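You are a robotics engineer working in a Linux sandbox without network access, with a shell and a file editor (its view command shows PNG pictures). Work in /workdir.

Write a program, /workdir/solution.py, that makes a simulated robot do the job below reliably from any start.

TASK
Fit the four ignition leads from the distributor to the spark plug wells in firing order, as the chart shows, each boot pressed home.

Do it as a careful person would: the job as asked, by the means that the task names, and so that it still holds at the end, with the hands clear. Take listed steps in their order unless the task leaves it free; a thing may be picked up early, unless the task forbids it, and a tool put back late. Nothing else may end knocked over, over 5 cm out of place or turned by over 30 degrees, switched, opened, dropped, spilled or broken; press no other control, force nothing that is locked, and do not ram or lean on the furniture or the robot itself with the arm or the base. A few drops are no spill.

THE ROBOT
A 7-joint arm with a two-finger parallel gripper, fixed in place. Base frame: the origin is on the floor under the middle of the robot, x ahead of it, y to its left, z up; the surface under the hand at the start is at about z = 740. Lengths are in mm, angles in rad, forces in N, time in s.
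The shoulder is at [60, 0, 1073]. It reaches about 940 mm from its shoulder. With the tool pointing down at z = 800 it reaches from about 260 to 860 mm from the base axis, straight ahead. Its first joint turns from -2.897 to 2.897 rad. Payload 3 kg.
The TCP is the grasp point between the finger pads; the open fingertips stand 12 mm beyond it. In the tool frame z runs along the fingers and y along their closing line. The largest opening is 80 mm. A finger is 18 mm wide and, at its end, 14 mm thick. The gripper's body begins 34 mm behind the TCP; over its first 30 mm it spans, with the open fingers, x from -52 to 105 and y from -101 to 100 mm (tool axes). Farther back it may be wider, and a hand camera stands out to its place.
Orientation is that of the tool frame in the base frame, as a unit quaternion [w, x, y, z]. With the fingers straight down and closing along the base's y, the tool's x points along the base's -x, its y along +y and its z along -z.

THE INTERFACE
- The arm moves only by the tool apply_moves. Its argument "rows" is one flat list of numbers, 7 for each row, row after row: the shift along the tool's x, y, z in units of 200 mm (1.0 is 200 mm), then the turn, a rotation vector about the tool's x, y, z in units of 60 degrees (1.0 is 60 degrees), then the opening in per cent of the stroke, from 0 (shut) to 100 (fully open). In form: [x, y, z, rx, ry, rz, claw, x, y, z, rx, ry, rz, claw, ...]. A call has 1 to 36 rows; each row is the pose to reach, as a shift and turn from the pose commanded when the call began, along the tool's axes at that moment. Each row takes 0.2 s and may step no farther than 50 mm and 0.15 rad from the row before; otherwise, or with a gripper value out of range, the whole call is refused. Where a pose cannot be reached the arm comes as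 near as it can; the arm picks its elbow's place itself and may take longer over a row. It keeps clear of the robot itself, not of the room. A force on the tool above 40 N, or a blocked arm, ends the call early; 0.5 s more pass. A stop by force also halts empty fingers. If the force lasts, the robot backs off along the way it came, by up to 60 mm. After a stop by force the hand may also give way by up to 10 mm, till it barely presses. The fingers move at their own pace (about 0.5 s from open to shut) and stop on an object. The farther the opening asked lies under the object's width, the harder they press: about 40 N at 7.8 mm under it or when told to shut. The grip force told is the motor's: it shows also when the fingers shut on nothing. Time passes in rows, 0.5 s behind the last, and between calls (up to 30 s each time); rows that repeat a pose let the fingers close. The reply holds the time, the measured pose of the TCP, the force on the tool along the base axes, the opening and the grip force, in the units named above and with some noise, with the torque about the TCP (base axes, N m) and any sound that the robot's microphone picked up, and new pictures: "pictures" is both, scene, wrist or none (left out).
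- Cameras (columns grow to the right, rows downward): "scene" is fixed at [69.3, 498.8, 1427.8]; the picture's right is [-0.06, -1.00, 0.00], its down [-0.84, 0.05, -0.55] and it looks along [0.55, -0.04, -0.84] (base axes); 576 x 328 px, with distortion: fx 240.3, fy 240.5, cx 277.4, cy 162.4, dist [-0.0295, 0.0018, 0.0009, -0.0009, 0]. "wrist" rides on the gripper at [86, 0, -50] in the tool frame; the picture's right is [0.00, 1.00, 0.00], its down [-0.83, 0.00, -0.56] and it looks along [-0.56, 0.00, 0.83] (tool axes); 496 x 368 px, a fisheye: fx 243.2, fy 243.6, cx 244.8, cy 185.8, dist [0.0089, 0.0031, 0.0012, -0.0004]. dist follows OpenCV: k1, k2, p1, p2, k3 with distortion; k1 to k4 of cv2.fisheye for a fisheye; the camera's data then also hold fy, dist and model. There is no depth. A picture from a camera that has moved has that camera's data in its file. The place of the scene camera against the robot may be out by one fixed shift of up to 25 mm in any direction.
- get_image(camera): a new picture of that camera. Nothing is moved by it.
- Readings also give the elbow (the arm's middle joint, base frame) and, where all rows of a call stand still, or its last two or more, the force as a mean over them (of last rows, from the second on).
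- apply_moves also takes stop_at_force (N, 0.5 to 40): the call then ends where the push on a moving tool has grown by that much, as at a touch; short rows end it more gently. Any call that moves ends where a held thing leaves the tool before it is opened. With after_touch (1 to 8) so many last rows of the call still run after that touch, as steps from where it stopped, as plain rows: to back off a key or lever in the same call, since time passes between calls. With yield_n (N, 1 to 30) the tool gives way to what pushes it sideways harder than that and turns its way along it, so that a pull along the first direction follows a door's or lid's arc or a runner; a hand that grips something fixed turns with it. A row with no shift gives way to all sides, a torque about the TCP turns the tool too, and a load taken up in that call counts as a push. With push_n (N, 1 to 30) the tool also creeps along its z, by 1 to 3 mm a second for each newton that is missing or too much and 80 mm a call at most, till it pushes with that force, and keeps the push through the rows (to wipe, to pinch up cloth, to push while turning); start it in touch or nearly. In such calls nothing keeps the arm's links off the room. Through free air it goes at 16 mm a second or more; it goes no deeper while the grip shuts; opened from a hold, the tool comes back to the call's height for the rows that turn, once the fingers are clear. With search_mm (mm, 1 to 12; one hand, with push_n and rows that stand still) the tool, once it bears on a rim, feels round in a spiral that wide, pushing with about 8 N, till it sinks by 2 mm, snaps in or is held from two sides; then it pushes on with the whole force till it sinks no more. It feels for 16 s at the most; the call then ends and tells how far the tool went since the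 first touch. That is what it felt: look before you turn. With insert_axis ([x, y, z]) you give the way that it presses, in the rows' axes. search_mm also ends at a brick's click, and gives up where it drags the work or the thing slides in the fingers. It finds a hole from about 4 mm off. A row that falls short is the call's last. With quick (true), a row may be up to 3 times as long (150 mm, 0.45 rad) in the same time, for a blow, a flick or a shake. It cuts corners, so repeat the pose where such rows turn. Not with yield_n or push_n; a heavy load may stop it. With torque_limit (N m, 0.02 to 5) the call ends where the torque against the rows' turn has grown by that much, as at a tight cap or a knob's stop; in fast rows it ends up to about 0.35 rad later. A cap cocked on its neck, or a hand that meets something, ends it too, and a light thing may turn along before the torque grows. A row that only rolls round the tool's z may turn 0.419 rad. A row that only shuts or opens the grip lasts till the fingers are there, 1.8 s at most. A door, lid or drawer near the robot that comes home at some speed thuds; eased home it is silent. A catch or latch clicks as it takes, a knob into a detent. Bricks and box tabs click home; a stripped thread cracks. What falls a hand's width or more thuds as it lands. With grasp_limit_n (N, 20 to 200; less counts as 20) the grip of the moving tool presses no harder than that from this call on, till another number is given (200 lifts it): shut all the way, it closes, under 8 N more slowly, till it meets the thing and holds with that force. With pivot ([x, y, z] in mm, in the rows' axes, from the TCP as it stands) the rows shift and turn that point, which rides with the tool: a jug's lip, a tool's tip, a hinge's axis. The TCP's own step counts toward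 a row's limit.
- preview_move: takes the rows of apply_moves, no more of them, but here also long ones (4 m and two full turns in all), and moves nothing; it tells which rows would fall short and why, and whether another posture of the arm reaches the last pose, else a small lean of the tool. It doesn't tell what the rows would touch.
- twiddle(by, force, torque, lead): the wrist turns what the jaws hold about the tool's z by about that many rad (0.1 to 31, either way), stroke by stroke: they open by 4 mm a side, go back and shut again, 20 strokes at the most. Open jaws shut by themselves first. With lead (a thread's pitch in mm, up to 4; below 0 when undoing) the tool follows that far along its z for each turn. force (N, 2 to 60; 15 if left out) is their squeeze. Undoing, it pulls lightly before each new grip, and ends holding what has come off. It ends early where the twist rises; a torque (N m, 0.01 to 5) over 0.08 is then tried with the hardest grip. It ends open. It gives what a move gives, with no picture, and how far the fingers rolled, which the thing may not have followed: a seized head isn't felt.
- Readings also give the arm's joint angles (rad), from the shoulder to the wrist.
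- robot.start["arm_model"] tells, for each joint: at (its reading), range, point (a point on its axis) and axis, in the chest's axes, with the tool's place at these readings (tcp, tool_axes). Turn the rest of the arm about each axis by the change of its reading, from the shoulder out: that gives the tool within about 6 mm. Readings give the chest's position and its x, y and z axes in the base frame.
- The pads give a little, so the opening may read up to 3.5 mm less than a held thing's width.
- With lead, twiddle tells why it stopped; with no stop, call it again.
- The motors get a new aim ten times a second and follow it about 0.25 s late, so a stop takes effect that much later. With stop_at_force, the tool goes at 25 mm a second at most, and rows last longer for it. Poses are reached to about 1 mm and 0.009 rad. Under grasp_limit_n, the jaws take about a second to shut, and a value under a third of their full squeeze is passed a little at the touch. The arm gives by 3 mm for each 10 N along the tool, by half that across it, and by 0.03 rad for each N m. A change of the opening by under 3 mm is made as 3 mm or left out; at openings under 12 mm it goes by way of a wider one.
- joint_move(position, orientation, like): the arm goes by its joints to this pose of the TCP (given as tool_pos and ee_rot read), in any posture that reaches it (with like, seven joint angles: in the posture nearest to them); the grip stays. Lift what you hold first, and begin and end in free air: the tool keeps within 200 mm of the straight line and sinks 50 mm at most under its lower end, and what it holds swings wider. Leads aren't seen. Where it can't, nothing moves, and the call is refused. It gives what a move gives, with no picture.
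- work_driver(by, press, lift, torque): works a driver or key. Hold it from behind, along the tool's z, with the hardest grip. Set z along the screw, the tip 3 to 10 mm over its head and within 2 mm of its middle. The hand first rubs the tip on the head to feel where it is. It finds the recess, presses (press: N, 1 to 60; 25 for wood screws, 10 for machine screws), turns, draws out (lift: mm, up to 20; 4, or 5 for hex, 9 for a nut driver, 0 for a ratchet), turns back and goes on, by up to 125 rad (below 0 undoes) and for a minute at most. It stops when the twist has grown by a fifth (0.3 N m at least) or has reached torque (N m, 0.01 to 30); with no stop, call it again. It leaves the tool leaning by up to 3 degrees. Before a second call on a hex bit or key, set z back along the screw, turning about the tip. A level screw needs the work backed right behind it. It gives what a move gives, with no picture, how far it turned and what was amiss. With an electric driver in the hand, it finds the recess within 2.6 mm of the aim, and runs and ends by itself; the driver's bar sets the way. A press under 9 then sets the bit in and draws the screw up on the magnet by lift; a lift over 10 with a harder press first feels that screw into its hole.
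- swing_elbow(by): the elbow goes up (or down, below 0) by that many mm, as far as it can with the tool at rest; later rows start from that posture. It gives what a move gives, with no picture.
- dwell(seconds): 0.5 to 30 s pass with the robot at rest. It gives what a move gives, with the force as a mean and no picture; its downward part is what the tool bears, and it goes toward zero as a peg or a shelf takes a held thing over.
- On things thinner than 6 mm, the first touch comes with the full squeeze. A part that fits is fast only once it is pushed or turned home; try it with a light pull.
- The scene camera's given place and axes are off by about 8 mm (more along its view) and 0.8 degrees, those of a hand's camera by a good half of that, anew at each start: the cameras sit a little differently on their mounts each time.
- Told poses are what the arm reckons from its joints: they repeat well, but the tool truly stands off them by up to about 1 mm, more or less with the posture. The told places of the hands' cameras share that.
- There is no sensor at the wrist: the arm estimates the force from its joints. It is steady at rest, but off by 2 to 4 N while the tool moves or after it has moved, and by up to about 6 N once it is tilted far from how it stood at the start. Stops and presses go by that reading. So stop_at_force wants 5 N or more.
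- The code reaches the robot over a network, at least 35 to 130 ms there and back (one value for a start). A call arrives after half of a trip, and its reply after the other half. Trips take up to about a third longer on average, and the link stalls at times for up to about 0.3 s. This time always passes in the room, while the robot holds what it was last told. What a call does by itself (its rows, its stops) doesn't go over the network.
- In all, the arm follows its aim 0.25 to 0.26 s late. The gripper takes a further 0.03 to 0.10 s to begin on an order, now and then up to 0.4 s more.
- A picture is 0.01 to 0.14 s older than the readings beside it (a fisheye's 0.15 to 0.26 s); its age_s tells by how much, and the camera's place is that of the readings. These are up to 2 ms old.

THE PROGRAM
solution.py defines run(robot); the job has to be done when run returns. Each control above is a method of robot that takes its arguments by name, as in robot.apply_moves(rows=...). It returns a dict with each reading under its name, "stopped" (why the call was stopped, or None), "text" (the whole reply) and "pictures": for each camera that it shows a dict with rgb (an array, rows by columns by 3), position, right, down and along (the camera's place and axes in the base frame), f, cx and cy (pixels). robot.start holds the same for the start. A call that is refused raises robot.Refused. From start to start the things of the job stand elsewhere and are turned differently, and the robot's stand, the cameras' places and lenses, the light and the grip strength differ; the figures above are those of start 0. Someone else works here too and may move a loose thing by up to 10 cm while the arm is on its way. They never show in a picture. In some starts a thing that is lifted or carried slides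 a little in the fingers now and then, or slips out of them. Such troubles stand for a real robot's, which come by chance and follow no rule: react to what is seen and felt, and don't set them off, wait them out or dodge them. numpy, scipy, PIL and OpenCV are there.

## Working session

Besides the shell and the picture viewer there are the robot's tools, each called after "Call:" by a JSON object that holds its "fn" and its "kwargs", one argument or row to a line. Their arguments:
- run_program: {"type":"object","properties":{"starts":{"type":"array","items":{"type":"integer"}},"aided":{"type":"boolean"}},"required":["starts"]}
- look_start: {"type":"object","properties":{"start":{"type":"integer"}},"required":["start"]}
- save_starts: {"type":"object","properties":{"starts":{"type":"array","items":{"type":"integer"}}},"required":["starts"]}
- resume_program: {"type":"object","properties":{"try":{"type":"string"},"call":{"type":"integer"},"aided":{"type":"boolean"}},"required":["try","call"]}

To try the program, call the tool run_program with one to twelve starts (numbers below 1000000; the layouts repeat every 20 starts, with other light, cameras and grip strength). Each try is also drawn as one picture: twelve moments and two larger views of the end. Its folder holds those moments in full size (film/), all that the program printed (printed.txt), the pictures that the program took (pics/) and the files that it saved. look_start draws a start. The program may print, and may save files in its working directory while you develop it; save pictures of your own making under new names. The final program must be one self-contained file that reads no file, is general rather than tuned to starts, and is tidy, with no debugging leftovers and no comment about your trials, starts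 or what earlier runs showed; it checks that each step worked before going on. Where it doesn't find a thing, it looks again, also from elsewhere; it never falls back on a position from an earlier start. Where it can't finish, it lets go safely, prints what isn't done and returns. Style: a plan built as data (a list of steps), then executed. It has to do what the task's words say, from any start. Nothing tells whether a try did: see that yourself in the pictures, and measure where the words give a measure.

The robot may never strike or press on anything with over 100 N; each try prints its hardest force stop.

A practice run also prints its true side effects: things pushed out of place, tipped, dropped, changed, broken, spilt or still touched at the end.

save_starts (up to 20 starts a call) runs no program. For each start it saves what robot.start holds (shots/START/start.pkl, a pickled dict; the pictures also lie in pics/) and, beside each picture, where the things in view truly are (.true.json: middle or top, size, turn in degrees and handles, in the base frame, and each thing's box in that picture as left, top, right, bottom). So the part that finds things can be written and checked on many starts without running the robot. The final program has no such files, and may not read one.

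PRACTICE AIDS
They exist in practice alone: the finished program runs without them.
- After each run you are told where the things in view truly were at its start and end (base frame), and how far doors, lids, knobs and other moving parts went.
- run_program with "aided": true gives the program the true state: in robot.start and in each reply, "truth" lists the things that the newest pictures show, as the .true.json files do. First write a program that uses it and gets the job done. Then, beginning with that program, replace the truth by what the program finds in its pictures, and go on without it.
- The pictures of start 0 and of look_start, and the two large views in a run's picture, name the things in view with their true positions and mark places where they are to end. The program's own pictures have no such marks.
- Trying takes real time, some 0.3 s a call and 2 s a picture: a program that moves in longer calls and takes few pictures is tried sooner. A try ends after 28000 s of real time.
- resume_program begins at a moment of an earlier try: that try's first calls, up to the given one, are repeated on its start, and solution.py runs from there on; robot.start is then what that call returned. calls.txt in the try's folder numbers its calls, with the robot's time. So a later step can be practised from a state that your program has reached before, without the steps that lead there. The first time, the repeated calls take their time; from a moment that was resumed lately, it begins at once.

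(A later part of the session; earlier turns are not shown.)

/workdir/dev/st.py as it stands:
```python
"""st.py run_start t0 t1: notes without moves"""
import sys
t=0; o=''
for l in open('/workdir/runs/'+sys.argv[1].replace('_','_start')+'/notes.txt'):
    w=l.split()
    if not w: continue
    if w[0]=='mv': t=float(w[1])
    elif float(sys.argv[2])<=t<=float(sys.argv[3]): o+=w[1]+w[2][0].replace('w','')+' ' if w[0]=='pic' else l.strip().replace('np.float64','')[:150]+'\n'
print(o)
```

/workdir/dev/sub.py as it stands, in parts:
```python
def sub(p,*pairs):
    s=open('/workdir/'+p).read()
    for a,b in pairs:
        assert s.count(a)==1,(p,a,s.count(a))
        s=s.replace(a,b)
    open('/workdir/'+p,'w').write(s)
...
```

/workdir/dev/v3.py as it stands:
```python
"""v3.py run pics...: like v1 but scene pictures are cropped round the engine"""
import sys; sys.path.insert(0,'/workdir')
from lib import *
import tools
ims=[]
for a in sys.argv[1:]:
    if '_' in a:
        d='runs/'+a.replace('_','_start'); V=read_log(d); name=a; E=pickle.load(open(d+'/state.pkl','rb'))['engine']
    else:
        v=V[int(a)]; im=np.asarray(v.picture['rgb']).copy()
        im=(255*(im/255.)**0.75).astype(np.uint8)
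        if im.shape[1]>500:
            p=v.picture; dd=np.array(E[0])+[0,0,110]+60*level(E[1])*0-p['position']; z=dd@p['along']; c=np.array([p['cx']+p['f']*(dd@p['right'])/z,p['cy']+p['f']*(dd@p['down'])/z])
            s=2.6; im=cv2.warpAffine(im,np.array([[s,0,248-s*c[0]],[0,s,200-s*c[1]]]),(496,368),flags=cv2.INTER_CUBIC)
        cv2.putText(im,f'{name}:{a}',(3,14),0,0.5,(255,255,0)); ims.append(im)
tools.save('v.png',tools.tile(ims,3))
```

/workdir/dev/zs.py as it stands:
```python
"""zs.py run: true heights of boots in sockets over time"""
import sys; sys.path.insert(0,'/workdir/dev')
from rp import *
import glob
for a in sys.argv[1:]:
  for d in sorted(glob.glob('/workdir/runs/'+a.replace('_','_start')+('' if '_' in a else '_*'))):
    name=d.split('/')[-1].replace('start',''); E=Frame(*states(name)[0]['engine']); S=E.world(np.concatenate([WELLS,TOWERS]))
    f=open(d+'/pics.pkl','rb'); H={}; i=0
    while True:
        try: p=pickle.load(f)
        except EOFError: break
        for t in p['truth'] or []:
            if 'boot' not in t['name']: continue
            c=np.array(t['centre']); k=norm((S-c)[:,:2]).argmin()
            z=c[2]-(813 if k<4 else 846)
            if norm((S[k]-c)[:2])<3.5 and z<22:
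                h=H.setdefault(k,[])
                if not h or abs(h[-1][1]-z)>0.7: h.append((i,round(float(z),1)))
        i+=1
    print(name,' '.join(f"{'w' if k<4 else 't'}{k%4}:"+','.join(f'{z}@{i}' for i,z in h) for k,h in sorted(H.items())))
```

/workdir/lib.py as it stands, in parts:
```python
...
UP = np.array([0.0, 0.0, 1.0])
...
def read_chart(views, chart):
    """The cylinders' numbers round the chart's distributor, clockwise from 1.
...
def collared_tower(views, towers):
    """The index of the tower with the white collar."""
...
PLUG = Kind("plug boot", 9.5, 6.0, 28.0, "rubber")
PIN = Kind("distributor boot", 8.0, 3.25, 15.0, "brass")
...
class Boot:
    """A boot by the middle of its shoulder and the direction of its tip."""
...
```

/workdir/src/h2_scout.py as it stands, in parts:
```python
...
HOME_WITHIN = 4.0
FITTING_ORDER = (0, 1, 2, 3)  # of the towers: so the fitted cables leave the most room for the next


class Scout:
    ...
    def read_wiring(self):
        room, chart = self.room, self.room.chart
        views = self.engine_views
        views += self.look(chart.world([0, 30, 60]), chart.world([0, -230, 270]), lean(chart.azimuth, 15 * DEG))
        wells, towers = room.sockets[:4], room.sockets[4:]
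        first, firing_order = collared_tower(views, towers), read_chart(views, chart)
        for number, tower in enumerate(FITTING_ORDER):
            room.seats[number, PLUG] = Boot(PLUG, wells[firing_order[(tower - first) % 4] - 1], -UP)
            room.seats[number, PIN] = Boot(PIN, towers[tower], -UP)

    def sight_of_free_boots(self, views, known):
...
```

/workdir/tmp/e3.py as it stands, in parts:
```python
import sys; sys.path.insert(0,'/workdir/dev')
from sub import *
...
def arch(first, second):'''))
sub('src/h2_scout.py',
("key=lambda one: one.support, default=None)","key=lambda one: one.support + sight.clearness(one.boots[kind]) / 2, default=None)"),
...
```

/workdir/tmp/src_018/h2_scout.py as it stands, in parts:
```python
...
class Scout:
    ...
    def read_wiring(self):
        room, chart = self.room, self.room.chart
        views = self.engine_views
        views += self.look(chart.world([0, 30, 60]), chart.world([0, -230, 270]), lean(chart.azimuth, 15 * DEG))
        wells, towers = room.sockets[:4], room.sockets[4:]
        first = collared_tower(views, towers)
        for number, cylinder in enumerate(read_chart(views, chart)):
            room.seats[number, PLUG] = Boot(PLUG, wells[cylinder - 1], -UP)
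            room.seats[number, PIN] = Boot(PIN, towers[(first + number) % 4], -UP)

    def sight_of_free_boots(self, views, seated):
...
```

Call:
{"fn": "run_program", "kwargs": {
  "starts": [120,127,123,124,129,134,121,132,135,137,131,139],
  "aided": true
}}

```text
start 120: the program ran to its end; ended at 1362 s after 532 calls; force stops 0; side effects: none; picture: runs/029_start120/film.png
truly, at the start (base frame, mm): ignition lead middle [193.0, 645.0, 744.0]; spark plug boot middle [80.0, 620.0, 749.0], turned -66.0 degrees; distributor boot middle [105.0, 581.0, 748.0], turned -67.0 degrees; ignition lead middle [165.0, 548.0, 744.0]; spark plug boot middle [55.0, 512.0, 749.0], turned -60.0 degrees; distributor boot middle [83.0, 475.0, 748.0], turned -60.0 degrees; ignition lead middle [439.0, 231.0, 789.0]; spark plug boot middle [376.0, 167.0, 750.0], turned -38.0 degrees; distributor boot middle [416.0, 143.0, 748.0], turned -38.0 degrees; ignition lead middle [591.0, 43.0, 744.0]; spark plug boot middle [476.0, 47.0, 749.0], turned -81.0 degrees; distributor boot middle [490.0, 3.0, 748.0], turned -81.0 degrees
truly, at the end (base frame, mm): ignition lead middle [393.0, 416.0, 914.0]; spark plug boot middle [321.0, 393.0, 813.0], turned -31.0 degrees; distributor boot middle [462.0, 448.0, 846.0], turned 103.0 degrees; ignition lead middle [436.0, 365.0, 924.0]; spark plug boot middle [437.0, 277.0, 813.0], turned 114.0 degrees; distributor boot middle [433.0, 476.0, 846.0], turned 112.0 degrees; ignition lead middle [320.0, 432.0, 919.0]; spark plug boot middle [263.0, 451.0, 813.0], turned -81.0 degrees; distributor boot middle [433.0, 419.0, 846.0], turned -70.0 degrees; ignition lead middle [359.0, 398.0, 914.0]; spark plug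 boot middle [379.0, 335.0, 813.0], turned -80.0 degrees; distributor boot middle [405.0, 448.0, 846.0], turned 33.0 degrees
seat the first lead's distributor boot: the fingers did not close on the distributor boot alone
seat the second lead's plug boot: the arm fell short
All four leads are fitted.

start 127: the program ran to its end; ended at 2155 s after 886 calls; force stops 0; side effects: none; picture: runs/029_start127/film.png
truly, at the start (base frame, mm): ignition lead middle [176.0, 742.0, 744.0]; spark plug boot middle [87.0, 668.0, 749.0], turned -39.0 degrees; distributor boot middle [127.0, 644.0, 748.0], turned -39.0 degrees; ignition lead middle [209.0, 456.0, 790.0]; spark plug boot middle [119.0, 433.0, 750.0], turned -56.0 degrees; distributor boot middle [150.0, 398.0, 748.0], turned -58.0 degrees; ignition lead middle [484.0, 199.0, 744.0]; spark plug boot middle [400.0, 116.0, 749.0], turned -20.0 degrees; distributor boot middle [445.0, 107.0, 748.0], turned -20.0 degrees; ignition lead middle [677.0, 119.0, 744.0]; spark plug boot middle [567.0, 84.0, 749.0], turned -61.0 degrees; distributor boot middle [595.0, 47.0, 748.0], turned -61.0 degrees; firing order chart middle [503.0, 631.0, 873.0], turned -39.0 degrees
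truly, at the end (base frame, mm): ignition lead middle [432.0, 389.0, 854.0]; spark plug boot middle [379.0, 335.0, 813.0], turned -73.0 degrees; distributor boot middle [406.0, 447.0, 846.0], turned -173.0 degrees; ignition lead middle [324.0, 395.0, 875.0]; spark plug boot middle [263.0, 451.0, 813.0], turned -6.0 degrees; distributor boot middle [433.0, 419.0, 846.0], turned -112.0 degrees; ignition lead middle [383.0, 466.0, 895.0]; spark plug boot middle [321.0, 393.0, 813.0], turned -35.0 degrees; distributor boot middle [461.0, 448.0, 846.0], turned 115.0 degrees; ignition lead middle [429.0, 370.0, 927.0]; spark plug boot middle [437.0, 277.0, 813.0], turned 97.0 degrees; distributor boot middle [433.0, 476.0, 846.0], turned 94.0 degrees
seat the first lead's distributor boot: the lead slipped out of the fingers
seat the first lead's distributor boot: the boot is not home yet
seat the second lead's plug boot: the arm fell short
seat the third lead's distributor boot: the arm was stopped: stopped in row 11: the force on the tool changed by as much as was asked; the commanded pose now lies on the row's line, as far along as the tool got
seat the third lead's distributor boot: the arm was stopped: stopped in row 9: the force on the tool changed by as much as was asked; the commanded pose now lies on the row's line, as far along as the tool got
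seat the third lead's distributor boot: the arm was stopped: stopped in row 3: the force on the tool changed by as much as was asked; the commanded pose now lies on the row's line, as far along as the tool got
seat the third lead's distributor boot: something is in the fingers' way
seat the fourth lead's distributor boot: the boot is not home yet
All four leads are fitted.

start 123: the program ran to its end; ended at 1225 s after 500 calls; force stops 0; side effects: none; picture: runs/029_start123/film.png
truly, at the start (base frame, mm): ignition lead middle [175.0, 762.0, 744.0]; spark plug boot middle [61.0, 740.0, 749.0], turned -67.0 degrees; distributor boot middle [85.0, 700.0, 748.0], turned -67.0 degrees; ignition lead middle [231.0, 611.0, 744.0]; spark plug boot middle [136.0, 572.0, 749.0], turned -76.0 degrees; distributor boot middle [154.0, 529.0, 748.0], turned -75.0 degrees; ignition lead middle [515.0, 307.0, 744.0]; spark plug boot middle [425.0, 231.0, 749.0], turned -19.0 degrees; distributor boot middle [470.0, 223.0, 748.0], turned -19.0 degrees; ignition lead middle [685.0, 236.0, 744.0]; spark plug boot middle [579.0, 191.0, 749.0], turned -55.0 degrees; distributor boot middle [611.0, 156.0, 748.0], turned -55.0 degrees
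truly, at the end (base frame, mm): ignition lead middle [460.0, 474.0, 924.0]; spark plug boot middle [472.0, 384.0, 814.0], turned 83.0 degrees; distributor boot middle [469.0, 582.0, 846.0], turned 74.0 degrees; ignition lead middle [407.0, 486.0, 924.0]; spark plug boot middle [415.0, 441.0, 813.0], turned -32.0 degrees; distributor boot middle [441.0, 554.0, 846.0], turned 62.0 degrees; ignition lead middle [428.0, 519.0, 922.0]; spark plug boot middle [356.0, 499.0, 813.0], turned -29.0 degrees; distributor boot middle [497.0, 554.0, 846.0], turned 108.0 degrees; ignition lead middle [370.0, 529.0, 926.0]; spark plug boot middle [299.0, 557.0, 813.0], turned -16.0 degrees; distributor boot middle [468.0, 525.0, 846.0], turned -10.0 degrees
All four leads are fitted.

start 124: the program ran to its end; ended at 1739 s after 697 calls; force stops 0; side effects: none; picture: runs/029_start124/film.png
truly, at the start (base frame, mm): ignition lead middle [185.0, 728.0, 744.0]; spark plug boot middle [86.0, 668.0, 749.0], turned -48.0 degrees; distributor boot middle [122.0, 639.0, 748.0], turned -48.0 degrees; ignition lead middle [300.0, 634.0, 744.0]; spark plug boot middle [192.0, 620.0, 749.0], turned -82.0 degrees; distributor boot middle [205.0, 575.0, 748.0], turned -82.0 degrees; ignition lead middle [665.0, 289.0, 744.0]; spark plug boot middle [563.0, 236.0, 749.0], turned -51.0 degrees; distributor boot middle [597.0, 204.0, 748.0], turned -51.0 degrees; ignition lead middle [784.0, 253.0, 744.0]; spark plug boot middle [708.0, 166.0, 749.0], turned -30.0 degrees; distributor boot middle [751.0, 149.0, 748.0], turned -30.0 degrees
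truly, at the end (base frame, mm): ignition lead middle [542.0, 523.0, 851.0]; spark plug boot middle [485.0, 441.0, 813.0], turned -78.0 degrees; distributor boot middle [512.0, 554.0, 846.0], turned -120.0 degrees; ignition lead middle [460.0, 573.0, 845.0]; spark plug boot middle [369.0, 557.0, 813.0], turned -128.0 degrees; distributor boot middle [539.0, 525.0, 846.0], turned -92.0 degrees; ignition lead middle [489.0, 526.0, 933.0]; spark plug boot middle [427.0, 499.0, 813.0], turned -29.0 degrees; distributor boot middle [568.0, 553.0, 846.0], turned 68.0 degrees; ignition lead middle [536.0, 478.0, 927.0]; spark plug boot middle [543.0, 383.0, 813.0], turned 71.0 degrees; distributor boot middle [540.0, 582.0, 846.0], turned 27.0 degrees
seat the fourth lead's distributor boot: something is in the fingers' way
seat the fourth lead's distributor boot: something is in the fingers' way
seat the fourth lead's distributor boot: the boot is not home yet
seat the fourth lead's distributor boot: the boot is not home yet
seat the fourth lead's distributor boot: the boot is not home yet
All four leads are fitted.

start 129: the program ran to its end; ended at 1199 s after 494 calls; force stops 0; side effects: none; picture: runs/029_start129/film.png
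truly, at the start (base frame, mm): ignition lead middle [688.0, -27.0, 744.0]; spark plug boot middle [636.0, 76.0, 749.0], turned -142.0 degrees; distributor boot middle [604.0, 43.0, 748.0], turned -142.0 degrees; ignition lead middle [555.0, -109.0, 744.0]; spark plug boot middle [492.0, -27.0, 749.0], turned -149.0 degrees; distributor boot middle [456.0, -57.0, 748.0], turned -148.0 degrees; ignition lead middle [324.0, -474.0, 744.0]; spark plug boot middle [230.0, -403.0, 749.0], turned -101.0 degrees; distributor boot middle [227.0, -449.0, 748.0], turned -101.0 degrees; ignition lead middle [210.0, -561.0, 744.0]; spark plug boot middle [104.0, -516.0, 749.0], turned -102.0 degrees; distributor boot middle [101.0, -562.0, 748.0], turned -102.0 degrees
truly, at the end (base frame, mm): ignition lead middle [438.0, -366.0, 925.0]; spark plug boot middle [348.0, -366.0, 813.0], turned 34.0 degrees; distributor boot middle [546.0, -363.0, 846.0], turned 20.0 degrees; ignition lead middle [514.0, -258.0, 925.0]; spark plug boot middle [522.0, -192.0, 813.0], turned -99.0 degrees; distributor boot middle [490.0, -363.0, 846.0], turned -97.0 degrees; ignition lead middle [484.0, -322.0, 932.0]; spark plug boot middle [464.0, -250.0, 813.0], turned -121.0 degrees; distributor boot middle [518.0, -391.0, 846.0], turned -3.0 degrees; ignition lead middle [456.0, -306.0, 932.0]; spark plug boot middle [406.0, -308.0, 813.0], turned -117.0 degrees; distributor boot middle [518.0, -335.0, 846.0], turned -27.0 degrees
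All four leads are fitted.

start 134: the program ran to its end; ended at 1292 s after 527 calls; force stops 0; side effects: none; picture: runs/029_start134/film.png
truly, at the start (base frame, mm): ignition lead middle [206.0, 703.0, 744.0]; spark plug boot middle [103.0, 652.0, 749.0], turned -52.0 degrees; distributor boot middle [136.0, 620.0, 748.0], turned -52.0 degrees; ignition lead middle [245.0, 554.0, 744.0]; spark plug boot middle [166.0, 485.0, 749.0], turned -53.0 degrees; distributor boot middle [198.0, 452.0, 748.0], turned -53.0 degrees; ignition lead middle [570.0, 230.0, 744.0]; spark plug boot middle [478.0, 162.0, 749.0], turned -42.0 degrees; distributor boot middle [516.0, 136.0, 748.0], turned -42.0 degrees; ignition lead middle [767.0, 269.0, 744.0]; spark plug boot middle [679.0, 194.0, 749.0], turned -39.0 degrees; distributor boot middle [719.0, 171.0, 748.0], turned -39.0 degrees
truly, at the end (base frame, mm): ignition lead middle [481.0, 442.0, 922.0]; spark plug boot middle [508.0, 348.0, 813.0], turned 93.0 degrees; distributor boot middle [504.0, 546.0, 846.0], turned 70.0 degrees; ignition lead middle [444.0, 500.0, 928.0]; spark plug boot middle [392.0, 464.0, 813.0], turned -60.0 degrees; distributor boot middle [533.0, 518.0, 846.0], turned 38.0 degrees; ignition lead middle [411.0, 515.0, 931.0]; spark plug boot middle [334.0, 522.0, 813.0], turned -30.0 degrees; distributor boot middle [504.0, 490.0, 846.0], turned 3.0 degrees; ignition lead middle [472.0, 453.0, 935.0]; spark plug boot middle [450.0, 406.0, 813.0], turned -65.0 degrees; distributor boot middle [476.0, 518.0, 846.0], turned 143.0 degrees
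All four leads are fitted.

start 121: the program ran to its end; ended at 2333 s after 983 calls; force stops 0; side effects: none; picture: runs/029_start121/film.png
truly, at the start (base frame, mm): ignition lead middle [161.0, 797.0, 747.0]; spark plug boot middle [63.0, 737.0, 757.0], turned -49.0 degrees; distributor boot middle [94.0, 713.0, 749.0], turned -50.0 degrees; ignition lead middle [106.0, 744.0, 745.0]; spark plug boot middle [55.0, 642.0, 749.0], turned -14.0 degrees; distributor boot middle [100.0, 635.0, 748.0], turned -16.0 degrees; ignition lead middle [513.0, 353.0, 744.0]; spark plug boot middle [439.0, 262.0, 749.0], turned -21.0 degrees; distributor boot middle [484.0, 252.0, 748.0], turned -21.0 degrees; ignition lead middle [680.0, 330.0, 744.0]; spark plug boot middle [627.0, 228.0, 749.0], turned -16.0 degrees; distributor boot middle [673.0, 222.0, 748.0], turned -16.0 degrees
truly, at the end (base frame, mm): ignition lead middle [428.0, 550.0, 843.0]; spark plug boot middle [379.0, 477.0, 813.0], turned -74.0 degrees; distributor boot middle [405.0, 589.0, 846.0], turned -161.0 degrees; ignition lead middle [385.0, 563.0, 932.0]; spark plug boot middle [321.0, 535.0, 813.0], turned -52.0 degrees; ignition lead middle [422.0, 519.0, 920.0]; spark plug boot middle [437.0, 419.0, 813.0], turned 109.0 degrees; distributor boot middle [433.0, 617.0, 846.0], turned 95.0 degrees; ignition lead middle [347.0, 606.0, 905.0]; spark plug boot middle [263.0, 593.0, 813.0], turned -30.0 degrees; distributor boot middle [434.0, 560.0, 846.0], turned -1.0 degrees
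seat the fourth lead's plug boot: no lead comes to lie well
seat the fourth lead's distributor boot: the fingers did not close on the distributor boot alone
seat the fourth lead's distributor boot: the boot is not home yet
seat the fourth lead's distributor boot: the boot is not home yet
seat the fourth lead's distributor boot: the boot is not home yet
seat the fourth lead's distributor boot: the boot is not home yet
seat the fourth lead's distributor boot: the boot is not home yet
seat the fourth lead's distributor boot: the boot is not home yet
seat the fourth lead's distributor boot: something is in the fingers' way
All four leads are fitted.

start 132: the program ran to its end; ended at 1153 s after 453 calls; force stops 0; side effects: none; picture: runs/029_start132/film.png
truly, at the start (base frame, mm): ignition lead middle [183.0, 780.0, 744.0]; spark plug boot middle [91.0, 710.0, 749.0], turned -42.0 degrees; distributor boot middle [130.0, 684.0, 748.0], turned -41.0 degrees; ignition lead middle [222.0, 712.0, 744.0]; spark plug boot middle [154.0, 618.0, 749.0], turned -24.0 degrees; distributor boot middle [199.0, 606.0, 748.0], turned -24.0 degrees; ignition lead middle [760.0, 364.0, 749.0]; spark plug boot middle [645.0, 353.0, 750.0], turned -74.0 degrees; distributor boot middle [664.0, 314.0, 749.0], turned -75.0 degrees; ignition lead middle [779.0, 355.0, 744.0]; spark plug boot middle [716.0, 253.0, 749.0], turned -21.0 degrees; distributor boot middle [784.0, 246.0, 748.0], turned -12.0 degrees
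truly, at the end (base frame, mm): ignition lead middle [429.0, 629.0, 884.0]; spark plug boot middle [334.0, 593.0, 814.0], turned -45.0 degrees; distributor boot middle [504.0, 561.0, 846.0], turned -8.0 degrees; ignition lead middle [505.0, 513.0, 927.0]; spark plug boot middle [508.0, 419.0, 813.0], turned 76.0 degrees; distributor boot middle [504.0, 617.0, 846.0], turned 30.0 degrees; ignition lead middle [452.0, 576.0, 931.0]; spark plug boot middle [392.0, 535.0, 813.0], turned -64.0 degrees; distributor boot middle [532.0, 589.0, 846.0], turned 29.0 degrees; ignition lead middle [433.0, 567.0, 893.0]; spark plug boot middle [450.0, 477.0, 813.0], turned -35.0 degrees; distributor boot middle [476.0, 588.0, 846.0], turned -111.0 degrees
All four leads are fitted.

start 135: the program ran to its end; ended at 1037 s after 415 calls; force stops 0; side effects: none; picture: runs/029_start135/film.png
truly, at the start (base frame, mm): ignition lead middle [228.0, 745.0, 744.0]; spark plug boot middle [153.0, 658.0, 749.0], turned -29.0 degrees; distributor boot middle [196.0, 641.0, 748.0], turned -30.0 degrees; ignition lead middle [194.0, 562.0, 744.0]; spark plug boot middle [94.0, 506.0, 749.0], turned -49.0 degrees; distributor boot middle [129.0, 475.0, 748.0], turned -49.0 degrees; ignition lead middle [615.0, 174.0, 744.0]; spark plug boot middle [500.0, 165.0, 749.0], turned -74.0 degrees; distributor boot middle [519.0, 123.0, 748.0], turned -74.0 degrees; ignition lead middle [716.0, 172.0, 747.0]; spark plug boot middle [601.0, 160.0, 750.0], turned -74.0 degrees; distributor boot middle [621.0, 119.0, 748.0], turned -73.0 degrees
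truly, at the end (base frame, mm): ignition lead middle [429.0, 432.0, 928.0]; spark plug boot middle [414.0, 371.0, 814.0], turned -68.0 degrees; distributor boot middle [441.0, 483.0, 846.0], turned 34.0 degrees; ignition lead middle [378.0, 471.0, 931.0]; spark plug boot middle [299.0, 486.0, 813.0], turned -27.0 degrees; distributor boot middle [468.0, 455.0, 846.0], turned -58.0 degrees; ignition lead middle [425.0, 439.0, 931.0]; spark plug boot middle [356.0, 428.0, 813.0], turned -30.0 degrees; distributor boot middle [497.0, 483.0, 846.0], turned 97.0 degrees; ignition lead middle [467.0, 403.0, 925.0]; spark plug boot middle [472.0, 313.0, 813.0], turned 121.0 degrees; distributor boot middle [469.0, 511.0, 846.0], turned 111.0 degrees
All four leads are fitted.

start 137: the program ran to its end; ended at 1465 s after 597 calls; force stops 0; side effects: none; picture: runs/029_start137/film.png
truly, at the start (base frame, mm): ignition lead middle [270.0, 697.0, 746.0]; spark plug boot middle [166.0, 761.0, 749.0], turned -111.0 degrees; distributor boot middle [160.0, 672.0, 749.0], turned -93.0 degrees; ignition lead middle [199.0, 612.0, 744.0]; spark plug boot middle [138.0, 514.0, 749.0], turned -22.0 degrees; distributor boot middle [183.0, 504.0, 748.0], turned -21.0 degrees; ignition lead middle [691.0, 201.0, 745.0]; spark plug boot middle [580.0, 169.0, 750.0], turned -63.0 degrees; distributor boot middle [608.0, 131.0, 748.0], turned -62.0 degrees; ignition lead middle [591.0, 196.0, 744.0]; spark plug boot middle [495.0, 132.0, 749.0], turned -45.0 degrees; distributor boot middle [532.0, 104.0, 748.0], turned -46.0 degrees
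truly, at the end (base frame, mm): ignition lead middle [412.0, 439.0, 931.0]; spark plug boot middle [334.0, 451.0, 813.0], turned -42.0 degrees; distributor boot middle [504.0, 419.0, 846.0], turned 0.0 degrees; ignition lead middle [451.0, 388.0, 931.0]; spark plug boot middle [450.0, 335.0, 813.0], turned -35.0 degrees; distributor boot middle [476.0, 447.0, 846.0], turned 39.0 degrees; ignition lead middle [463.0, 418.0, 925.0]; spark plug boot middle [392.0, 393.0, 813.0], turned -29.0 degrees; distributor boot middle [532.0, 448.0, 846.0], turned 82.0 degrees; ignition lead middle [500.0, 370.0, 925.0]; spark plug boot middle [508.0, 277.0, 813.0], turned 79.0 degrees; distributor boot middle [504.0, 476.0, 846.0], turned 78.0 degrees
seat the first lead's distributor boot: the fingers did not close on the distributor boot alone
seat the third lead's plug boot: the arm was stopped: stopped in row 6: the held thing left the tool; the commanded pose is now the measured one
seat the fourth lead's plug boot: something is in the fingers' way
All four leads are fitted.

start 131: the program ran to its end; ended at 1410 s after 567 calls; force stops 0; side effects: none; picture: runs/029_start131/film.png
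truly, at the start (base frame, mm): ignition lead middle [159.0, 812.0, 744.0]; spark plug boot middle [44.0, 811.0, 749.0], turned -78.0 degrees; distributor boot middle [60.0, 767.0, 748.0], turned -78.0 degrees; ignition lead middle [254.0, 749.0, 744.0]; spark plug boot middle [161.0, 680.0, 749.0], turned -42.0 degrees; distributor boot middle [200.0, 654.0, 748.0], turned -42.0 degrees; ignition lead middle [684.0, 447.0, 744.0]; spark plug boot middle [591.0, 380.0, 749.0], turned -43.0 degrees; distributor boot middle [626.0, 356.0, 748.0], turned -46.0 degrees; ignition lead middle [648.0, 321.0, 744.0]; spark plug boot middle [551.0, 258.0, 749.0], turned -47.0 degrees; distributor boot middle [588.0, 230.0, 748.0], turned -45.0 degrees
truly, at the end (base frame, mm): ignition lead middle [463.0, 546.0, 927.0]; spark plug boot middle [472.0, 454.0, 813.0], turned 81.0 degrees; distributor boot middle [469.0, 652.0, 846.0], turned 50.0 degrees; ignition lead middle [403.0, 609.0, 865.0]; spark plug boot middle [414.0, 512.0, 813.0], turned -36.0 degrees; distributor boot middle [440.0, 624.0, 846.0], turned -111.0 degrees; ignition lead middle [416.0, 600.0, 933.0]; spark plug boot middle [356.0, 570.0, 813.0], turned -29.0 degrees; distributor boot middle [497.0, 624.0, 846.0], turned 85.0 degrees; ignition lead middle [392.0, 664.0, 887.0]; spark plug boot middle [299.0, 628.0, 813.0], turned -38.0 degrees; distributor boot middle [469.0, 596.0, 846.0], turned 4.0 degrees
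All four leads are fitted.

start 139: the program ran to its end; ended at 1265 s after 499 calls; force stops 0; side effects: none; picture: runs/029_start139/film.png
truly, at the start (base frame, mm): ignition lead middle [155.0, 754.0, 744.0]; spark plug boot middle [40.0, 749.0, 749.0], turned -76.0 degrees; distributor boot middle [57.0, 706.0, 748.0], turned -76.0 degrees; ignition lead middle [212.0, 684.0, 744.0]; spark plug boot middle [105.0, 662.0, 749.0], turned -76.0 degrees; distributor boot middle [122.0, 619.0, 748.0], turned -76.0 degrees; ignition lead middle [486.0, 297.0, 750.0]; spark plug boot middle [380.0, 278.0, 753.0], turned 92.0 degrees; distributor boot middle [395.0, 241.0, 748.0], turned 127.0 degrees; ignition lead middle [535.0, 262.0, 746.0]; spark plug boot middle [496.0, 152.0, 749.0], turned -8.0 degrees; distributor boot middle [553.0, 155.0, 748.0], turned -6.0 degrees
truly, at the end (base frame, mm): ignition lead middle [352.0, 497.0, 934.0]; spark plug boot middle [344.0, 441.0, 813.0], turned -51.0 degrees; distributor boot middle [370.0, 554.0, 846.0], turned 68.0 degrees; ignition lead middle [303.0, 553.0, 930.0]; spark plug boot middle [228.0, 557.0, 813.0], turned -39.0 degrees; distributor boot middle [398.0, 525.0, 846.0], turned -22.0 degrees; ignition lead middle [355.0, 507.0, 929.0]; spark plug boot middle [286.0, 499.0, 813.0], turned 149.0 degrees; distributor boot middle [426.0, 554.0, 846.0], turned -84.0 degrees; ignition lead middle [402.0, 473.0, 925.0]; spark plug boot middle [402.0, 383.0, 813.0], turned 124.0 degrees; distributor boot middle [398.0, 582.0, 846.0], turned 114.0 degrees
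seat the second lead's distributor boot: the boot found no way in
All four leads are fitted.
```

```bash
cd /workdir && python dev/s.py 029 120 127 123 124 129 134 121 132 135 137 131 139; python dev/zs.py 029
```

```text
== 120 All four leads are fitted. 
1P@33 c40a90 c9a90 c4a40 c24a40 d5 p0 | 1D@276 f f(-111,-85,-70) c42a-40 !fingers did not close on distributor boot alone | 1D.1@379 f(-118,-102,-70) c77a30 prev c89a-40 d1 p-1 
2P@494 c5a40 c14a40 prev c21a40 refu refu refu refu !arm fell short c13a40 | 2P.1@651 c12a-70 c46a-70 d1 p1 p1 | 2D@765 f c16a50 d1 p0 
3P@872 c4a45 c6a45 d2 p-0 | 3D@979 f c7a50 d1 p1 
4P@1088 c4a40 c21a40 d4 p-0 | 4D@1204 f c83a-75 d2 p-0 | check @1341 | stand @1356
== 127 All four leads are fitted. 
1P@32 c39a90 c9a90 c39a90 c6a90 c6a45 c5a45 d5 p-0 | 1D@380 f freeerr7 c25a40 helderr9 d1 !lead slipped out of fingers | 1D.1@463 f(-68,59,-38) Tinf/R7 c7a50 !boot is not home yet | 1D.2@541 f(-51,45,1) c26a40 helderr6 d10 p7 p-0 
2P@668 c5a40 c14a40 prev c21a40 refu refu refu refu !arm fell short c14a40 | 2P.1@811 c12a-70 c51a-70 d2 p7 p6 p-0 | 2D@919 f c17a50 d4 p0 
3P@1039 c4a45 c6a45 d6 p4 p-2 | 3D@1165 f c39a40 !arm was stopped: stopped in row 11: force on too | 3D.1@1250 f c85a30 !arm was stopped: stopped in row 9: force on tool | 3D.2@1342 f(43,38,1) T114/R13 c17a-75 !arm was stopped: stopped in row 3: force on tool | 3D.3@1438 f c59a40 !something is in fingers' way SNAG | 3D.4@1518 f c42a50 d8 p-0 
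4P@1653 c39a90 c7a90 c4a40 c27a40 d4 p5 p-1 | 4D@1874 f T99/R28 c28a50 THUD !boot is not home yet | 4D.1@1990 f(-94,-48,67) f(-94,-48,66) c20a50 d1 p0 | check @2133 | stand @2149
== 123 All four leads are fitted. 
1P@31 c39a90 c23a90 c4a40 c3a40 helderr4 d5 p-0 | 1D@263 f(-80,37,0) c13a40 helderr4 d6 p-0 
2P@370 c17a40 c100a40 d6 p20 p20 p-2 | 2D@507 f c33a40 d1 p0 prev prev prev prev 
3P@617 c25a-70 c23a-70 helderr3 d5 p5 p1 | 3D@742 f c11a50 d1 p1 
4P@850 c39a90 c5a90 c4a45 c21a45 refu d5 p0 | 4D@1068 f c64a-60 d4 p-0 | check @1206 | stand @1219
== 124 All four leads are fitted. 
1P@34 c12a-70 ready0.55 c44a-70 helderr3 d2 p-1 | 1D@148 f c5a50 d6 p0 
2P@262 c21a-70 ready0.52 c21a-70 d1 p2 p-2 | 2D@373 f c60a40 d4 p3 p1 p-2 
3P@520 c39a90 c16a90 c23a-70 ready0.59 c29a-70 d5 p0 | 3D@735 f c33a50 d1 p0 
4P@840 c40a110 c9a110 refu refu refu c4a45 c8a45 refu refu d8 p-0 | 4D@1112 f c44a50 !something is in fingers' way | 4D.1@1198 f c87a50 !something is in fingers' way | 4D.2@1278 f T130/R5 c6a50 !boot is not home yet | 4D.3@1380 f T150/R15 c18a60 !boot is not home yet | 4D.4@1483 f T140/R4 c6a60 !boot is not home yet | 4D.5@1581 f T118/Rinf c128a60 d7 p0 | check @1716 | stand @1732
== 129 All four leads are fitted. 
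1P@33 c39a90 c20a90 c3a45 c8a45 d1 p5 p-3 | 1D@273 f c1a50 d1 p0 
2P@366 c5a40 c15a40 d2 p-1 | 2D@483 f c13a50 d2 p-0 
3P@599 c4a45 c6a45 d4 p-0 | 3D@723 f c16a50 helderr4 d2 p-1 
4P@832 c39a90 c5a90 c9a45 c24a45 d1 p-1 | 4D@1040 f c26a40 d4 p-0 | check @1175 | stand @1193
== 134 All four leads are fitted. 
1P@34 c39a90 c23a90 c6a45 c3a45 d1 p-0 | 1D@248 f c5a50 d1 p-0 
2P@345 c21a-70 c22a-70 d7 p10 p-1 | 2D@477 f c36a40 d1 p0 prev prev prev 
3P@600 studyerr14 c72a-110 c31a-110 refu c10a45 c13a45 refu d5 p0 | 3D@856 f c17a50 d1 p1 prev prev prev 
4P@963 c40a70 c11a70 c12a-70 c107a-70 d1 p-1 | 4D@1152 f c13a50 d1 p-0 | check @1271 | stand @1286
== 121 All four leads are fitted. 
1P@34 c4a40 c4a40 d4 p-0 | 1D@163 f c4a50 d1 p1 
2P@254 c17a-70 c17a-70 d7 p-0 | 2D@372 f c56a40 d6 p-0 
3P@507 c39a90 c5a90 c4a45 c6a45 d6 p-0 | 3D@720 f c48a40 d4 p0 prev prev 
4P@836 c88a-125 c23a-125 c92a90 c2a90 c92a90 c3a90 !no lead comes to lie well | 4P.1@1095 c4a40 c13a40 d1 p1 | 4D@1196 f freeerr4 c70a50 !fingers did not close on distributor boot alone SNAG | 4D.1@1273 f T115/R6 c7a50 prev c6a50 !boot is not home yet | 4D.2@1382 f T120/R4 c7a50 prev prev prev prev !boot is not home yet | 4D.3@1478 refu refu refu refu f c80a50 helderr5 d5 p7 p6 p4 p-4 p-2 !boot is not home yet | 4D.4@1694 c25a60 p-5 p-5 !boot is not home yet | 4D.5@1779 f f f(-53,169,-26) Tinf/Rinf c4a40 POP c18a40 !boot is not home yet | 4D.6@1934 c10a40 c63a40 d4 p-0 !boot is not home yet | 4D.7@2053 refu refu refu refu f T131/Rinf c132a60 !something is in fingers' way prev | 4D.8@2181 f T188/Rinf c188a50 d4 p-0 | check @2312 | stand @2327
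== 132 All four leads are fitted. 
1P@34 c14a-70 ready0.47 c6a-70 helderr3 d6 p1 | 1D@161 f c5a50 d1 p1 
2P@256 c54a90 ready0.55 c16a90 c4a45 c12a45 refu refu refu d4 p-0 | 2D@499 f c53a40 d1 p1 
3P@618 c18a-70 c24a-70 d6 p-0 | 3D@751 f c31a40 helderr3 d11 p3 p-4 prev prev prev 
4P@896 c26a-70 ready0.43 c14a-70 helderr4 d8 p-1 | 4D@1015 f c27a40 d1 p-0 | check @1131 | stand @1147
== 135 All four leads are fitted. 
1P@33 c4a40 c3a40 d2 p-1 | 1D@159 f c2a50 helderr14 d1 d10 p-7 p-0 p-4 prev prev prev 
2P@320 c20a-70 c21a-70 helderr3 d7 p1 | 2D@440 f c16a50 d1 p0 prev prev prev prev 
3P@548 c36a45 c6a45 d1 p1 | 3D@655 f c15a50 d2 p-0 
4P@763 c4a45 c15a45 d5 p-0 | 4D@877 f c49a40 d4 p-0 | check @1014 | stand @1031
== 137 All four leads are fitted. 
1P@35 c4a40 c3a40 d1 p-0 | 1D@155 f c4a50 !fingers did not close on distributor boot alone | 1D.1@243 f c9a60 d1 p-0 
2P@341 c4a45 c12a45 d2 p-0 | 2D@459 f c18a50 d4 p0 prev prev prev prev 
3P@599 c54a90 !arm was stopped: stopped in row 6: held thing left t | 3P.1@666 c92a90 c16a90 c38a-80 c31a-80 d4 p-0 | 3D@906 f c5a50 d7 p-0 prev prev prev 
4P@1040 c91a45 !something is in fingers' way | 4P.1@1103 c89a90 c8a90 c6a40 c16a40 d4 p2 p-2 | 4D@1309 f freeerr3 c46a-75 d2 p-1 | check @1443 | stand @1459
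== 131 All four leads are fitted. 
1P@34 c4a40 c3a41 refu d1 p1 | 1D@169 f c5a50 d2 p0 
2P@264 c47a-140 c30a-140 c4a45 c12a45 refu refu d4 p-0 | 2D@504 f c53a40 d5 p-0 
3P@637 c49a90 c28a90 c39a90 c28a90 c22a-70 c24a-70 d4 p-0 | 3D@954 f c55a40 helderr3 d5 p-0 prev 
4P@1069 c50a90 c6a90 c4a45 c11a45 d4 p-0 | 4D@1261 f c25a50 d4 p0 | check @1389 | stand @1405
== 139 All four leads are fitted. 
1P@32 c24a-70 c20a-70 d5 p-2 | 1D@157 f c7a40 d4 p-0 prev prev prev 
2P@263 c15a-70 c15a-70 d1 p-1 | 2D@364 f c26a40 helderr4 d24 !boot found no way in | 2D.1@507 f c39a40 d1 p0 prev prev prev prev 
3P@614 c88a110 c16a110 c4a45 c5a45 d4 p-0 | 3D@847 f c23a50 d7 p-0 
4P@975 c8a45 c19a45 helderr3 d7 p-0 | 4D@1100 f c33a-75 d6 p0 | check @1244 | stand @1259
029_120 w0:0.0@31 w1:0.0@110 w2:0.0@72 w3:0.0@91 t0:0.0@51 t1:0.0@81 t2:0.0@100 t3:0.0@119
029_121 w0:0.0@21 w1:0.0@117 w2:0.0@40 w3:0.0@69 t0:0.0@30 t1:0.0@49 t2:0.0@78 t3:18.0@159,0.0@219
029_123 w0:0.0@31 w1:0.0@98 w2:0.0@50 w3:1.0@69 t0:0.0@40 t1:0.0@59 t2:21.0@76,0.0@78 t3:0.0@107
029_124 w0:0.0@21 w1:0.0@98 w2:0.0@40 w3:0.0@69 t0:0.0@30 t1:0.0@49 t2:0.0@78 t3:0.0@161
029_127 w0:0.0@41 w1:0.0@178 w2:1.0@94,0.0@149 w3:0.0@113 t0:16.0@71,0.0@73 t1:0.0@103 t2:0.0@158 t3:0.0@201
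029_129 w0:0.0@31 w1:0.0@98 w2:0.0@50 w3:0.0@69 t0:21.0@38,0.0@40 t1:0.0@59 t2:19.0@76,0.0@78 t3:20.0@105,0.0@107
029_131 w0:0.0@21 w1:0.0@118 w2:0.0@50 w3:0.0@89 t0:0.0@30 t1:0.0@60 t2:0.0@98 t3:0.0@127
029_132 w0:1.0@21 w1:0.0@88 w2:0.0@50 w3:0.0@69 t0:21.0@28,0.0@30 t1:0.0@59 t2:0.0@79 t3:0.0@97
029_134 w0:0.0@31 w1:0.0@108 w2:0.0@50 w3:0.0@79 t0:21.0@38,0.0@40 t1:0.0@59 t2:20.0@86,0.0@88 t3:0.0@117
029_135 w0:0.0@21 w1:0.0@78 w2:1.0@40 w3:0.0@59 t0:0.0@30 t1:0.0@49 t2:0.0@68 t3:0.0@87
029_137 w0:0.0@21 w1:21.0@30,0.0@127 w2:0.0@49 w3:0.0@88 t0:0.0@39 t1:0.0@58 t2:21.0@95,0.0@97 t3:0.0@136
029_139 w0:0.0@21 w1:0.0@98 w2:0.0@40 w3:0.0@79 t0:0.0@30 t1:0.0@60 t2:0.0@88 t3:0.0@107
```

```bash
cd /workdir && cat > /tmp/e.py <<'EOF'
import sys; sys.path.insert(0,'/workdir/dev')
from sub import *
sub('src/h2_scout.py',("""FITTING_ORDER = (0, 1, 2, 3)  # of the towers: so the fitted cables leave the most room for the next
""",""),
("""        first, firing_order = collared_tower(views, towers), read_chart(views, chart)
        for number, tower in enumerate(FITTING_ORDER):
            room.seats[number, PLUG] = Boot(PLUG, wells[firing_order[(tower - first) % 4] - 1], -UP)
            room.seats[number, PIN] = Boot(PIN, towers[tower], -UP)
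""","""        first = collared_tower(views, towers)
        for number, cylinder in enumerate(read_chart(views, chart)):
            room.seats[number, PLUG] = Boot(PLUG, wells[cylinder - 1], -UP)
            room.seats[number, PIN] = Boot(PIN, towers[(first + number) % 4], -UP)
"""))
EOF
python /tmp/e.py; for s in 120 127 123 124 129 134 121 132 135 137 131 139; do echo "== $s"; awk '/^STEP/{st=$4" "$6" "$8} /move cost/{l[st]=$0} /landing/{g[st]=$0} END{for(k in l) print k, substr(l[k],13), g[k]}' runs/029_start$s/notes.txt | sed -e 's/ q \[[^]]*\]//' -e 's/\(alpha -\?[0-9]*\) \[[^]]*\]/\1/' | grep -E "^(second|fourth)" | sort -r | head -4; done
```

```text
== 120
second plug 1 45.88 alpha -70 [29, -83, 490] h157 t[0, 0] -> [38, -7, 19] h157 t[0, 70]   landing [ 92. -16.   0.]
second plug 0 12.96 alpha 40 [238, -133, 490] h-30 t[0, 0] -> [309, -9, -52] h-30 t[0, 50]   landing [92. 16.  0.]
second distributor 0 16.38 alpha 50 [89, -23, 35] h110 t[-6, -49] -> [-24, 104, 45] h-143 t[0, -50] 
fourth plug 0 21.22 alpha 40 [-15, -88, 490] h15 t[0, 0] -> [-39, -7, 19] h15 t[0, -40]   landing [ 8. 16.  0.]
== 127
second plug 1 50.79 alpha -70 [20, -84, 490] h149 t[0, 0] -> [37, -7, 19] h149 t[0, 70]   landing [ 88. -20.   0.]
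second plug 0 14.18 alpha 40 [260, -148, 490] h-34 t[0, 0] -> [336, -34, -52] h-34 t[0, 50]   landing [92. 16.  0.]
second distributor 0 16.56 alpha 50 [75, -29, 34] h-2 t[-3, -40] -> [-22, 98, 45] h-98 t[0, -50] 
fourth plug 0 26.88 alpha 40 [-33, -92, 490] h14 t[0, 0] -> [-39, -8, 19] h14 t[0, -40]   landing [ 8. 16.  0.]
== 123
second plug 0 100.50 alpha 40 [72, -100, 490] h-13 t[-31, -42] -> [41, -8, 19] h-0 t[0, -40]   landing [96. -0.  0.]
second distributor 0 33.44 alpha 40 [65, 13, 33] h133 t[13, -53] -> [-21, 99, 45] h-135 t[0, -40] 
fourth plug 0 21.25 alpha 45 [-28, -117, 490] h15 t[0, 0] -> [-39, -7, 18] h15 t[0, -45]   landing [ 8. 16.  0.]
fourth distributor 0 63.78 alpha -60 [14, -12, 32] h157 t[-13, 73] -> [27, 140, 46] h-75 t[0, 60] 
== 124
second plug 0 20.91 alpha -70 [29, -101, 490] h157 t[0, 0] -> [38, -7, 19] h157 t[0, 70]   landing [ 92. -16.   0.]
second distributor 0 60.25 alpha 40 [81, -24, 34] h-15 t[1, -38] -> [-22, 97, 45] h-60 t[0, -40] 
fourth plug 0 8.19 alpha 45 [-14, -104, 490] h15 t[0, 0] -> [-39, -8, 20] h15 t[0, -45]   landing [ 8. 16.  0.]
fourth distributor 5 127.77 alpha 60 [4, -2, 36] h-6 t[-9, -42] -> [27, 139, 45] h97 t[0, -60] 
== 129
second plug 0 14.79 alpha 40 [63, -83, 490] h15 t[0, 0] -> [43, -8, 19] h15 t[0, -40]   landing [92. 16.  0.]
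second distributor 0 12.71 alpha 50 [88, 16, 34] h132 t[-6, -50] -> [-21, 99, 45] h-135 t[0, -50] 
fourth plug 0 23.76 alpha 45 [-31, -96, 490] h15 t[0, 0] -> [-39, -7, 19] h15 t[0, -45]   landing [ 8. 16.  0.]
fourth distributor 0 26.24 alpha 40 [4, -11, 35] h-4 t[10, -46] -> [26, 142, 45] h120 t[0, -40] 
== 134
second plug 0 21.54 alpha -70 [29, -101, 490] h157 t[0, 0] -> [38, -7, 19] h157 t[0, 70]   landing [ 92. -16.   0.]
second distributor 0 35.74 alpha 40 [84, -24, 35] h15 t[-1, -37] -> [-25, 103, 45] h-135 t[0, -40] 
fourth plug 0 107.12 alpha -70 [-31, -107, 490] h165 t[0, 0] -> [-43, -7, 20] h165 t[0, 70]   landing [  8. -16.   0.]
fourth distributor 0 13.47 alpha 50 [-4, -15, 34] h4 t[-10, -46] -> [22, 138, 45] h105 t[0, -50] 
== 121
second plug 0 17.19 alpha -70 [49, -112, 490] h165 t[0, 0] -> [39, -7, 18] h165 t[0, 70]   landing [92. -8.  0.]
second distributor 0 55.94 alpha 40 [93, -12, 34] h10 t[8, -44] -> [-27, 97, 45] h-82 t[0, -40] 
fourth plug 1 13.34 alpha 40 [-1, -126, 490] h15 t[0, 0] -> [-39, -7, 19] h15 t[0, -40]   landing [ 8. 16.  0.]
fourth plug 0 3.03 alpha 90 [341, -138, 490] h-17 t[0, 0] -> [305, -57, -56] h-17 t[0, 0] 
== 132
second plug 0 12.37 alpha 45 [60, -102, 490] h8 t[0, 0] -> [42, -7, 20] h8 t[0, -45]   landing [92.  8.  0.]
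second distributor 0 52.83 alpha 40 [90, -5, 36] h-4 t[9, -31] -> [-27, 97, 45] h-82 t[0, -40] 
fourth plug 0 13.86 alpha -70 [-33, -119, 490] h165 t[0, 0] -> [-43, -7, 19] h165 t[0, 70]   landing [  8. -12.   0.]
fourth distributor 0 27.26 alpha 40 [6, -18, 34] h15 t[0, -40] -> [27, 140, 45] h105 t[0, -40] 
== 135
second plug 0 20.82 alpha -70 [29, -101, 490] h158 t[0, 0] -> [38, -8, 19] h158 t[0, 70]   landing [ 92. -16.   0.]
second distributor 0 15.96 alpha 50 [85, -21, 35] h103 t[-6, -51] -> [-21, 100, 45] h-150 t[0, -50] 
fourth plug 0 14.88 alpha 45 [-13, -106, 490] h15 t[0, 0] -> [-39, -7, 19] h15 t[0, -45]   landing [ 8. 16.  0.]
fourth distributor 0 49.48 alpha 40 [5, -7, 35] h-6 t[3, -39] -> [26, 143, 46] h128 t[0, -40] 
== 137
second plug 0 12.40 alpha 45 [49, -101, 490] h7 t[0, 0] -> [42, -8, 19] h7 t[0, -45]   landing [92.  8.  0.]
second distributor 0 17.77 alpha 50 [92, 11, 34] h131 t[-9, -52] -> [-24, 104, 45] h-150 t[0, -50] 
fourth plug 1 16.45 alpha 40 [-27, -100, 490] h7 t[0, 0] -> [-40, -8, 20] h7 t[0, -40]   landing [ 8. 12.  0.]
fourth plug 0 90.81 alpha 45 [296, -131, -53] h-23 t[0, 45] -> [296, -131, 305] h-23 t[0, 0] 
== 131
second plug 0 12.39 alpha 45 [64, -107, 490] h8 t[0, 0] -> [42, -8, 19] h8 t[0, -45]   landing [92.  8.  0.]
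second distributor 0 52.53 alpha 40 [91, 0, 35] h-4 t[9, -37] -> [-27, 97, 45] h-82 t[0, -40] 
fourth plug 0 10.60 alpha 45 [-4, -124, 490] h15 t[0, 0] -> [-39, -7, 19] h15 t[0, -45]   landing [ 8. 16.  0.]
fourth distributor 0 24.79 alpha 50 [-4, 3, 34] h0 t[2, -35] -> [22, 139, 45] h105 t[0, -50] 
== 139
second plug 0 15.10 alpha -70 [55, -111, 490] h172 t[0, 0] -> [40, -8, 19] h172 t[0, 70]   landing [96. -4.  0.]
second distributor 1 38.82 alpha 40 [103, -14, 32] h68 t[-19, -47] -> [-22, 105, 45] h-165 t[0, -40] 
second distributor 0 25.55 alpha 40 [92, -8, 33] h139 t[-10, -48] -> [-24, 105, 45] h-150 t[0, -40] 
fourth plug 0 19.24 alpha 45 [-2, -129, 490] h15 t[0, 0] -> [-39, -8, 19] h15 t[0, -45]   landing [-92. -12.   0.]
```

```bash
cd /workdir && python dev/st.py 029_124 1112 1720 | grep -v found | cut -c1-170; python dev/v3.py 029_124 99 100 101 102 107 109
```

```text
STEP seat the fourth lead's distributor boot 0 1112.70
free [(0.75), (0.08), (0.15), (0.2)] [11.  9.  1.] True
truth free est-true [ 0.58 -0.34 -1.69] tilt 7.86 8 yaw -30.00
options 441 11.59 325 3.28
NB costs 44.33 inf
move cost 44.33 alpha 50 [13.3  0.  13.7] [7, 10, 35] h3 t[7, -46] -> [22, 138, 45] h97 t[0, -50] q [ 2.1   0.73 -1.59  1.76  0.74  1.44 -0.46]
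104 TROUBLE something is in the fingers' way
105 106s STEP seat the fourth lead's distributor boot 1 1198.10
free [(0.73), (0.08), (0.17), (0.01), (0.05)] [11. 10.  1.] True
truth free est-true [ 0.81 -0.24 -2.04] tilt 8.20 8 yaw -30.00
options 435 54.68 325 2.76
NB costs 87.35 inf
move cost 87.35 alpha 50 [13.3  0.  13.7] [7, 10, 34] h3 t[8, -45] -> [22, 138, 45] h97 t[0, -50] q [ 2.1   0.73 -1.59  1.76  0.74  1.44 -0.46]
113 TROUBLE something is in the fingers' way
114 115s STEP seat the fourth lead's distributor boot 2 1278.80
free [(0.74), (0.13), (0.12), (0.2)] [11.  9.  1.] True
truth free est-true [ 0.67 -0.12 -2.05] tilt 8.87 8 yaw -30.00
options 425 98.67 325 3.69
options 460 2.40 466 0.00
NB costs 129.90 4.94
move cost 6.33 alpha 50 [ 8.1  0.  19.9] [1, 8, 81] h3 t[8, -40] -> [8, -10, 76] h-0 t[0, -50] q [-0.36  0.73  1.59  1.76 -0.74  1.44  0.51]
122 123s 124 125s TROUBLE the boot is not home yet
126 127s STEP seat the fourth lead's distributor boot 3 1380.60
free [(0.69), (0.59), (0.09)] [13.  4.  1.] True
truth free est-true [ 0.06 -0.17 -2.1 ] tilt 8.95 9 yaw -37.00
options 391 95.79 325 3.27
options 454 30.04 461 16.15
options 414 9.02 468 0.00
NB costs 149.99 14.96
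move cost 17.70 alpha 60 [11.5  0.  18.2] [16, 16, 100] h44 t[-1, -50] -> [13, -9, 100] h30 t[0, -60] q [ 1.55  0.22 -0.81  1.75  0.17  1.24 -0.86]
134 135s 136 137s TROUBLE the boot is not home yet
138 139s STEP seat the fourth lead's distributor boot 4 1483.20
free [(0.71), (0.16), (0.22), (0.11), (0.17), (0.08), (0.28)] [ 5. -3.  2.] True
truth free est-true [ 0.51 -0.02 -0.36] tilt 13.45 13 yaw -37.00
options 379 97.76 325 3.15
options 462 48.10 461 15.00
options 410 33.73 446 0.00
options 403 2.82 484 0.00
NB costs 139.60 4.27
move cost 6.06 alpha 60 [14.5  0.  13. ] [5, 23, 123] h28 t[11, -48] -> [10, -3, 124] h30 t[0, -60] q [ 2.02  0.69 -1.51  1.71  0.7   1.43 -0.88]
146 147s 148 149s TROUBLE the boot is not home yet
150 151s STEP seat the fourth lead's distributor boot 5 1581.30
free [(0.75), (0.31), (0.21)] [-1. -5.  1.] True
truth free est-true [ 0.17  0.04 -1.44] tilt 19.43 19 yaw -31.00
options 334 94.52 325 2.72
NB costs 118.08 inf
move cost 127.77 alpha 60 [12.8  0.  15.8] [4, -2, 36] h-6 t[-9, -42] -> [27, 139, 45] h97 t[0, -60] q [ 2.14  0.73 -1.63  1.8   0.73  1.43 -0.31]
158 159s 160 truth held est-true [-0.35 -0.66 -2.02] tilt 0.32 0 yaw 68.00
try [ 0.66  0.17 -1.84]
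try [-1.6  -0.21 -0.24]
try [ 2.16  6.47 -0.34]
try [ 1.43  0.24 -1.99]
try [ 1.05 -0.45 -1.64]
try [ 3.51  0.12 -0.45]
try [ 0.52  0.47 -5.49]
wall True [1.   0.21 0.67] [-3.36  0.12  1.89]
press [0.38 0.25 0.  ] 8 [-1.6 -0.4 20.6]
STEP check all boots 0 1716.70
```

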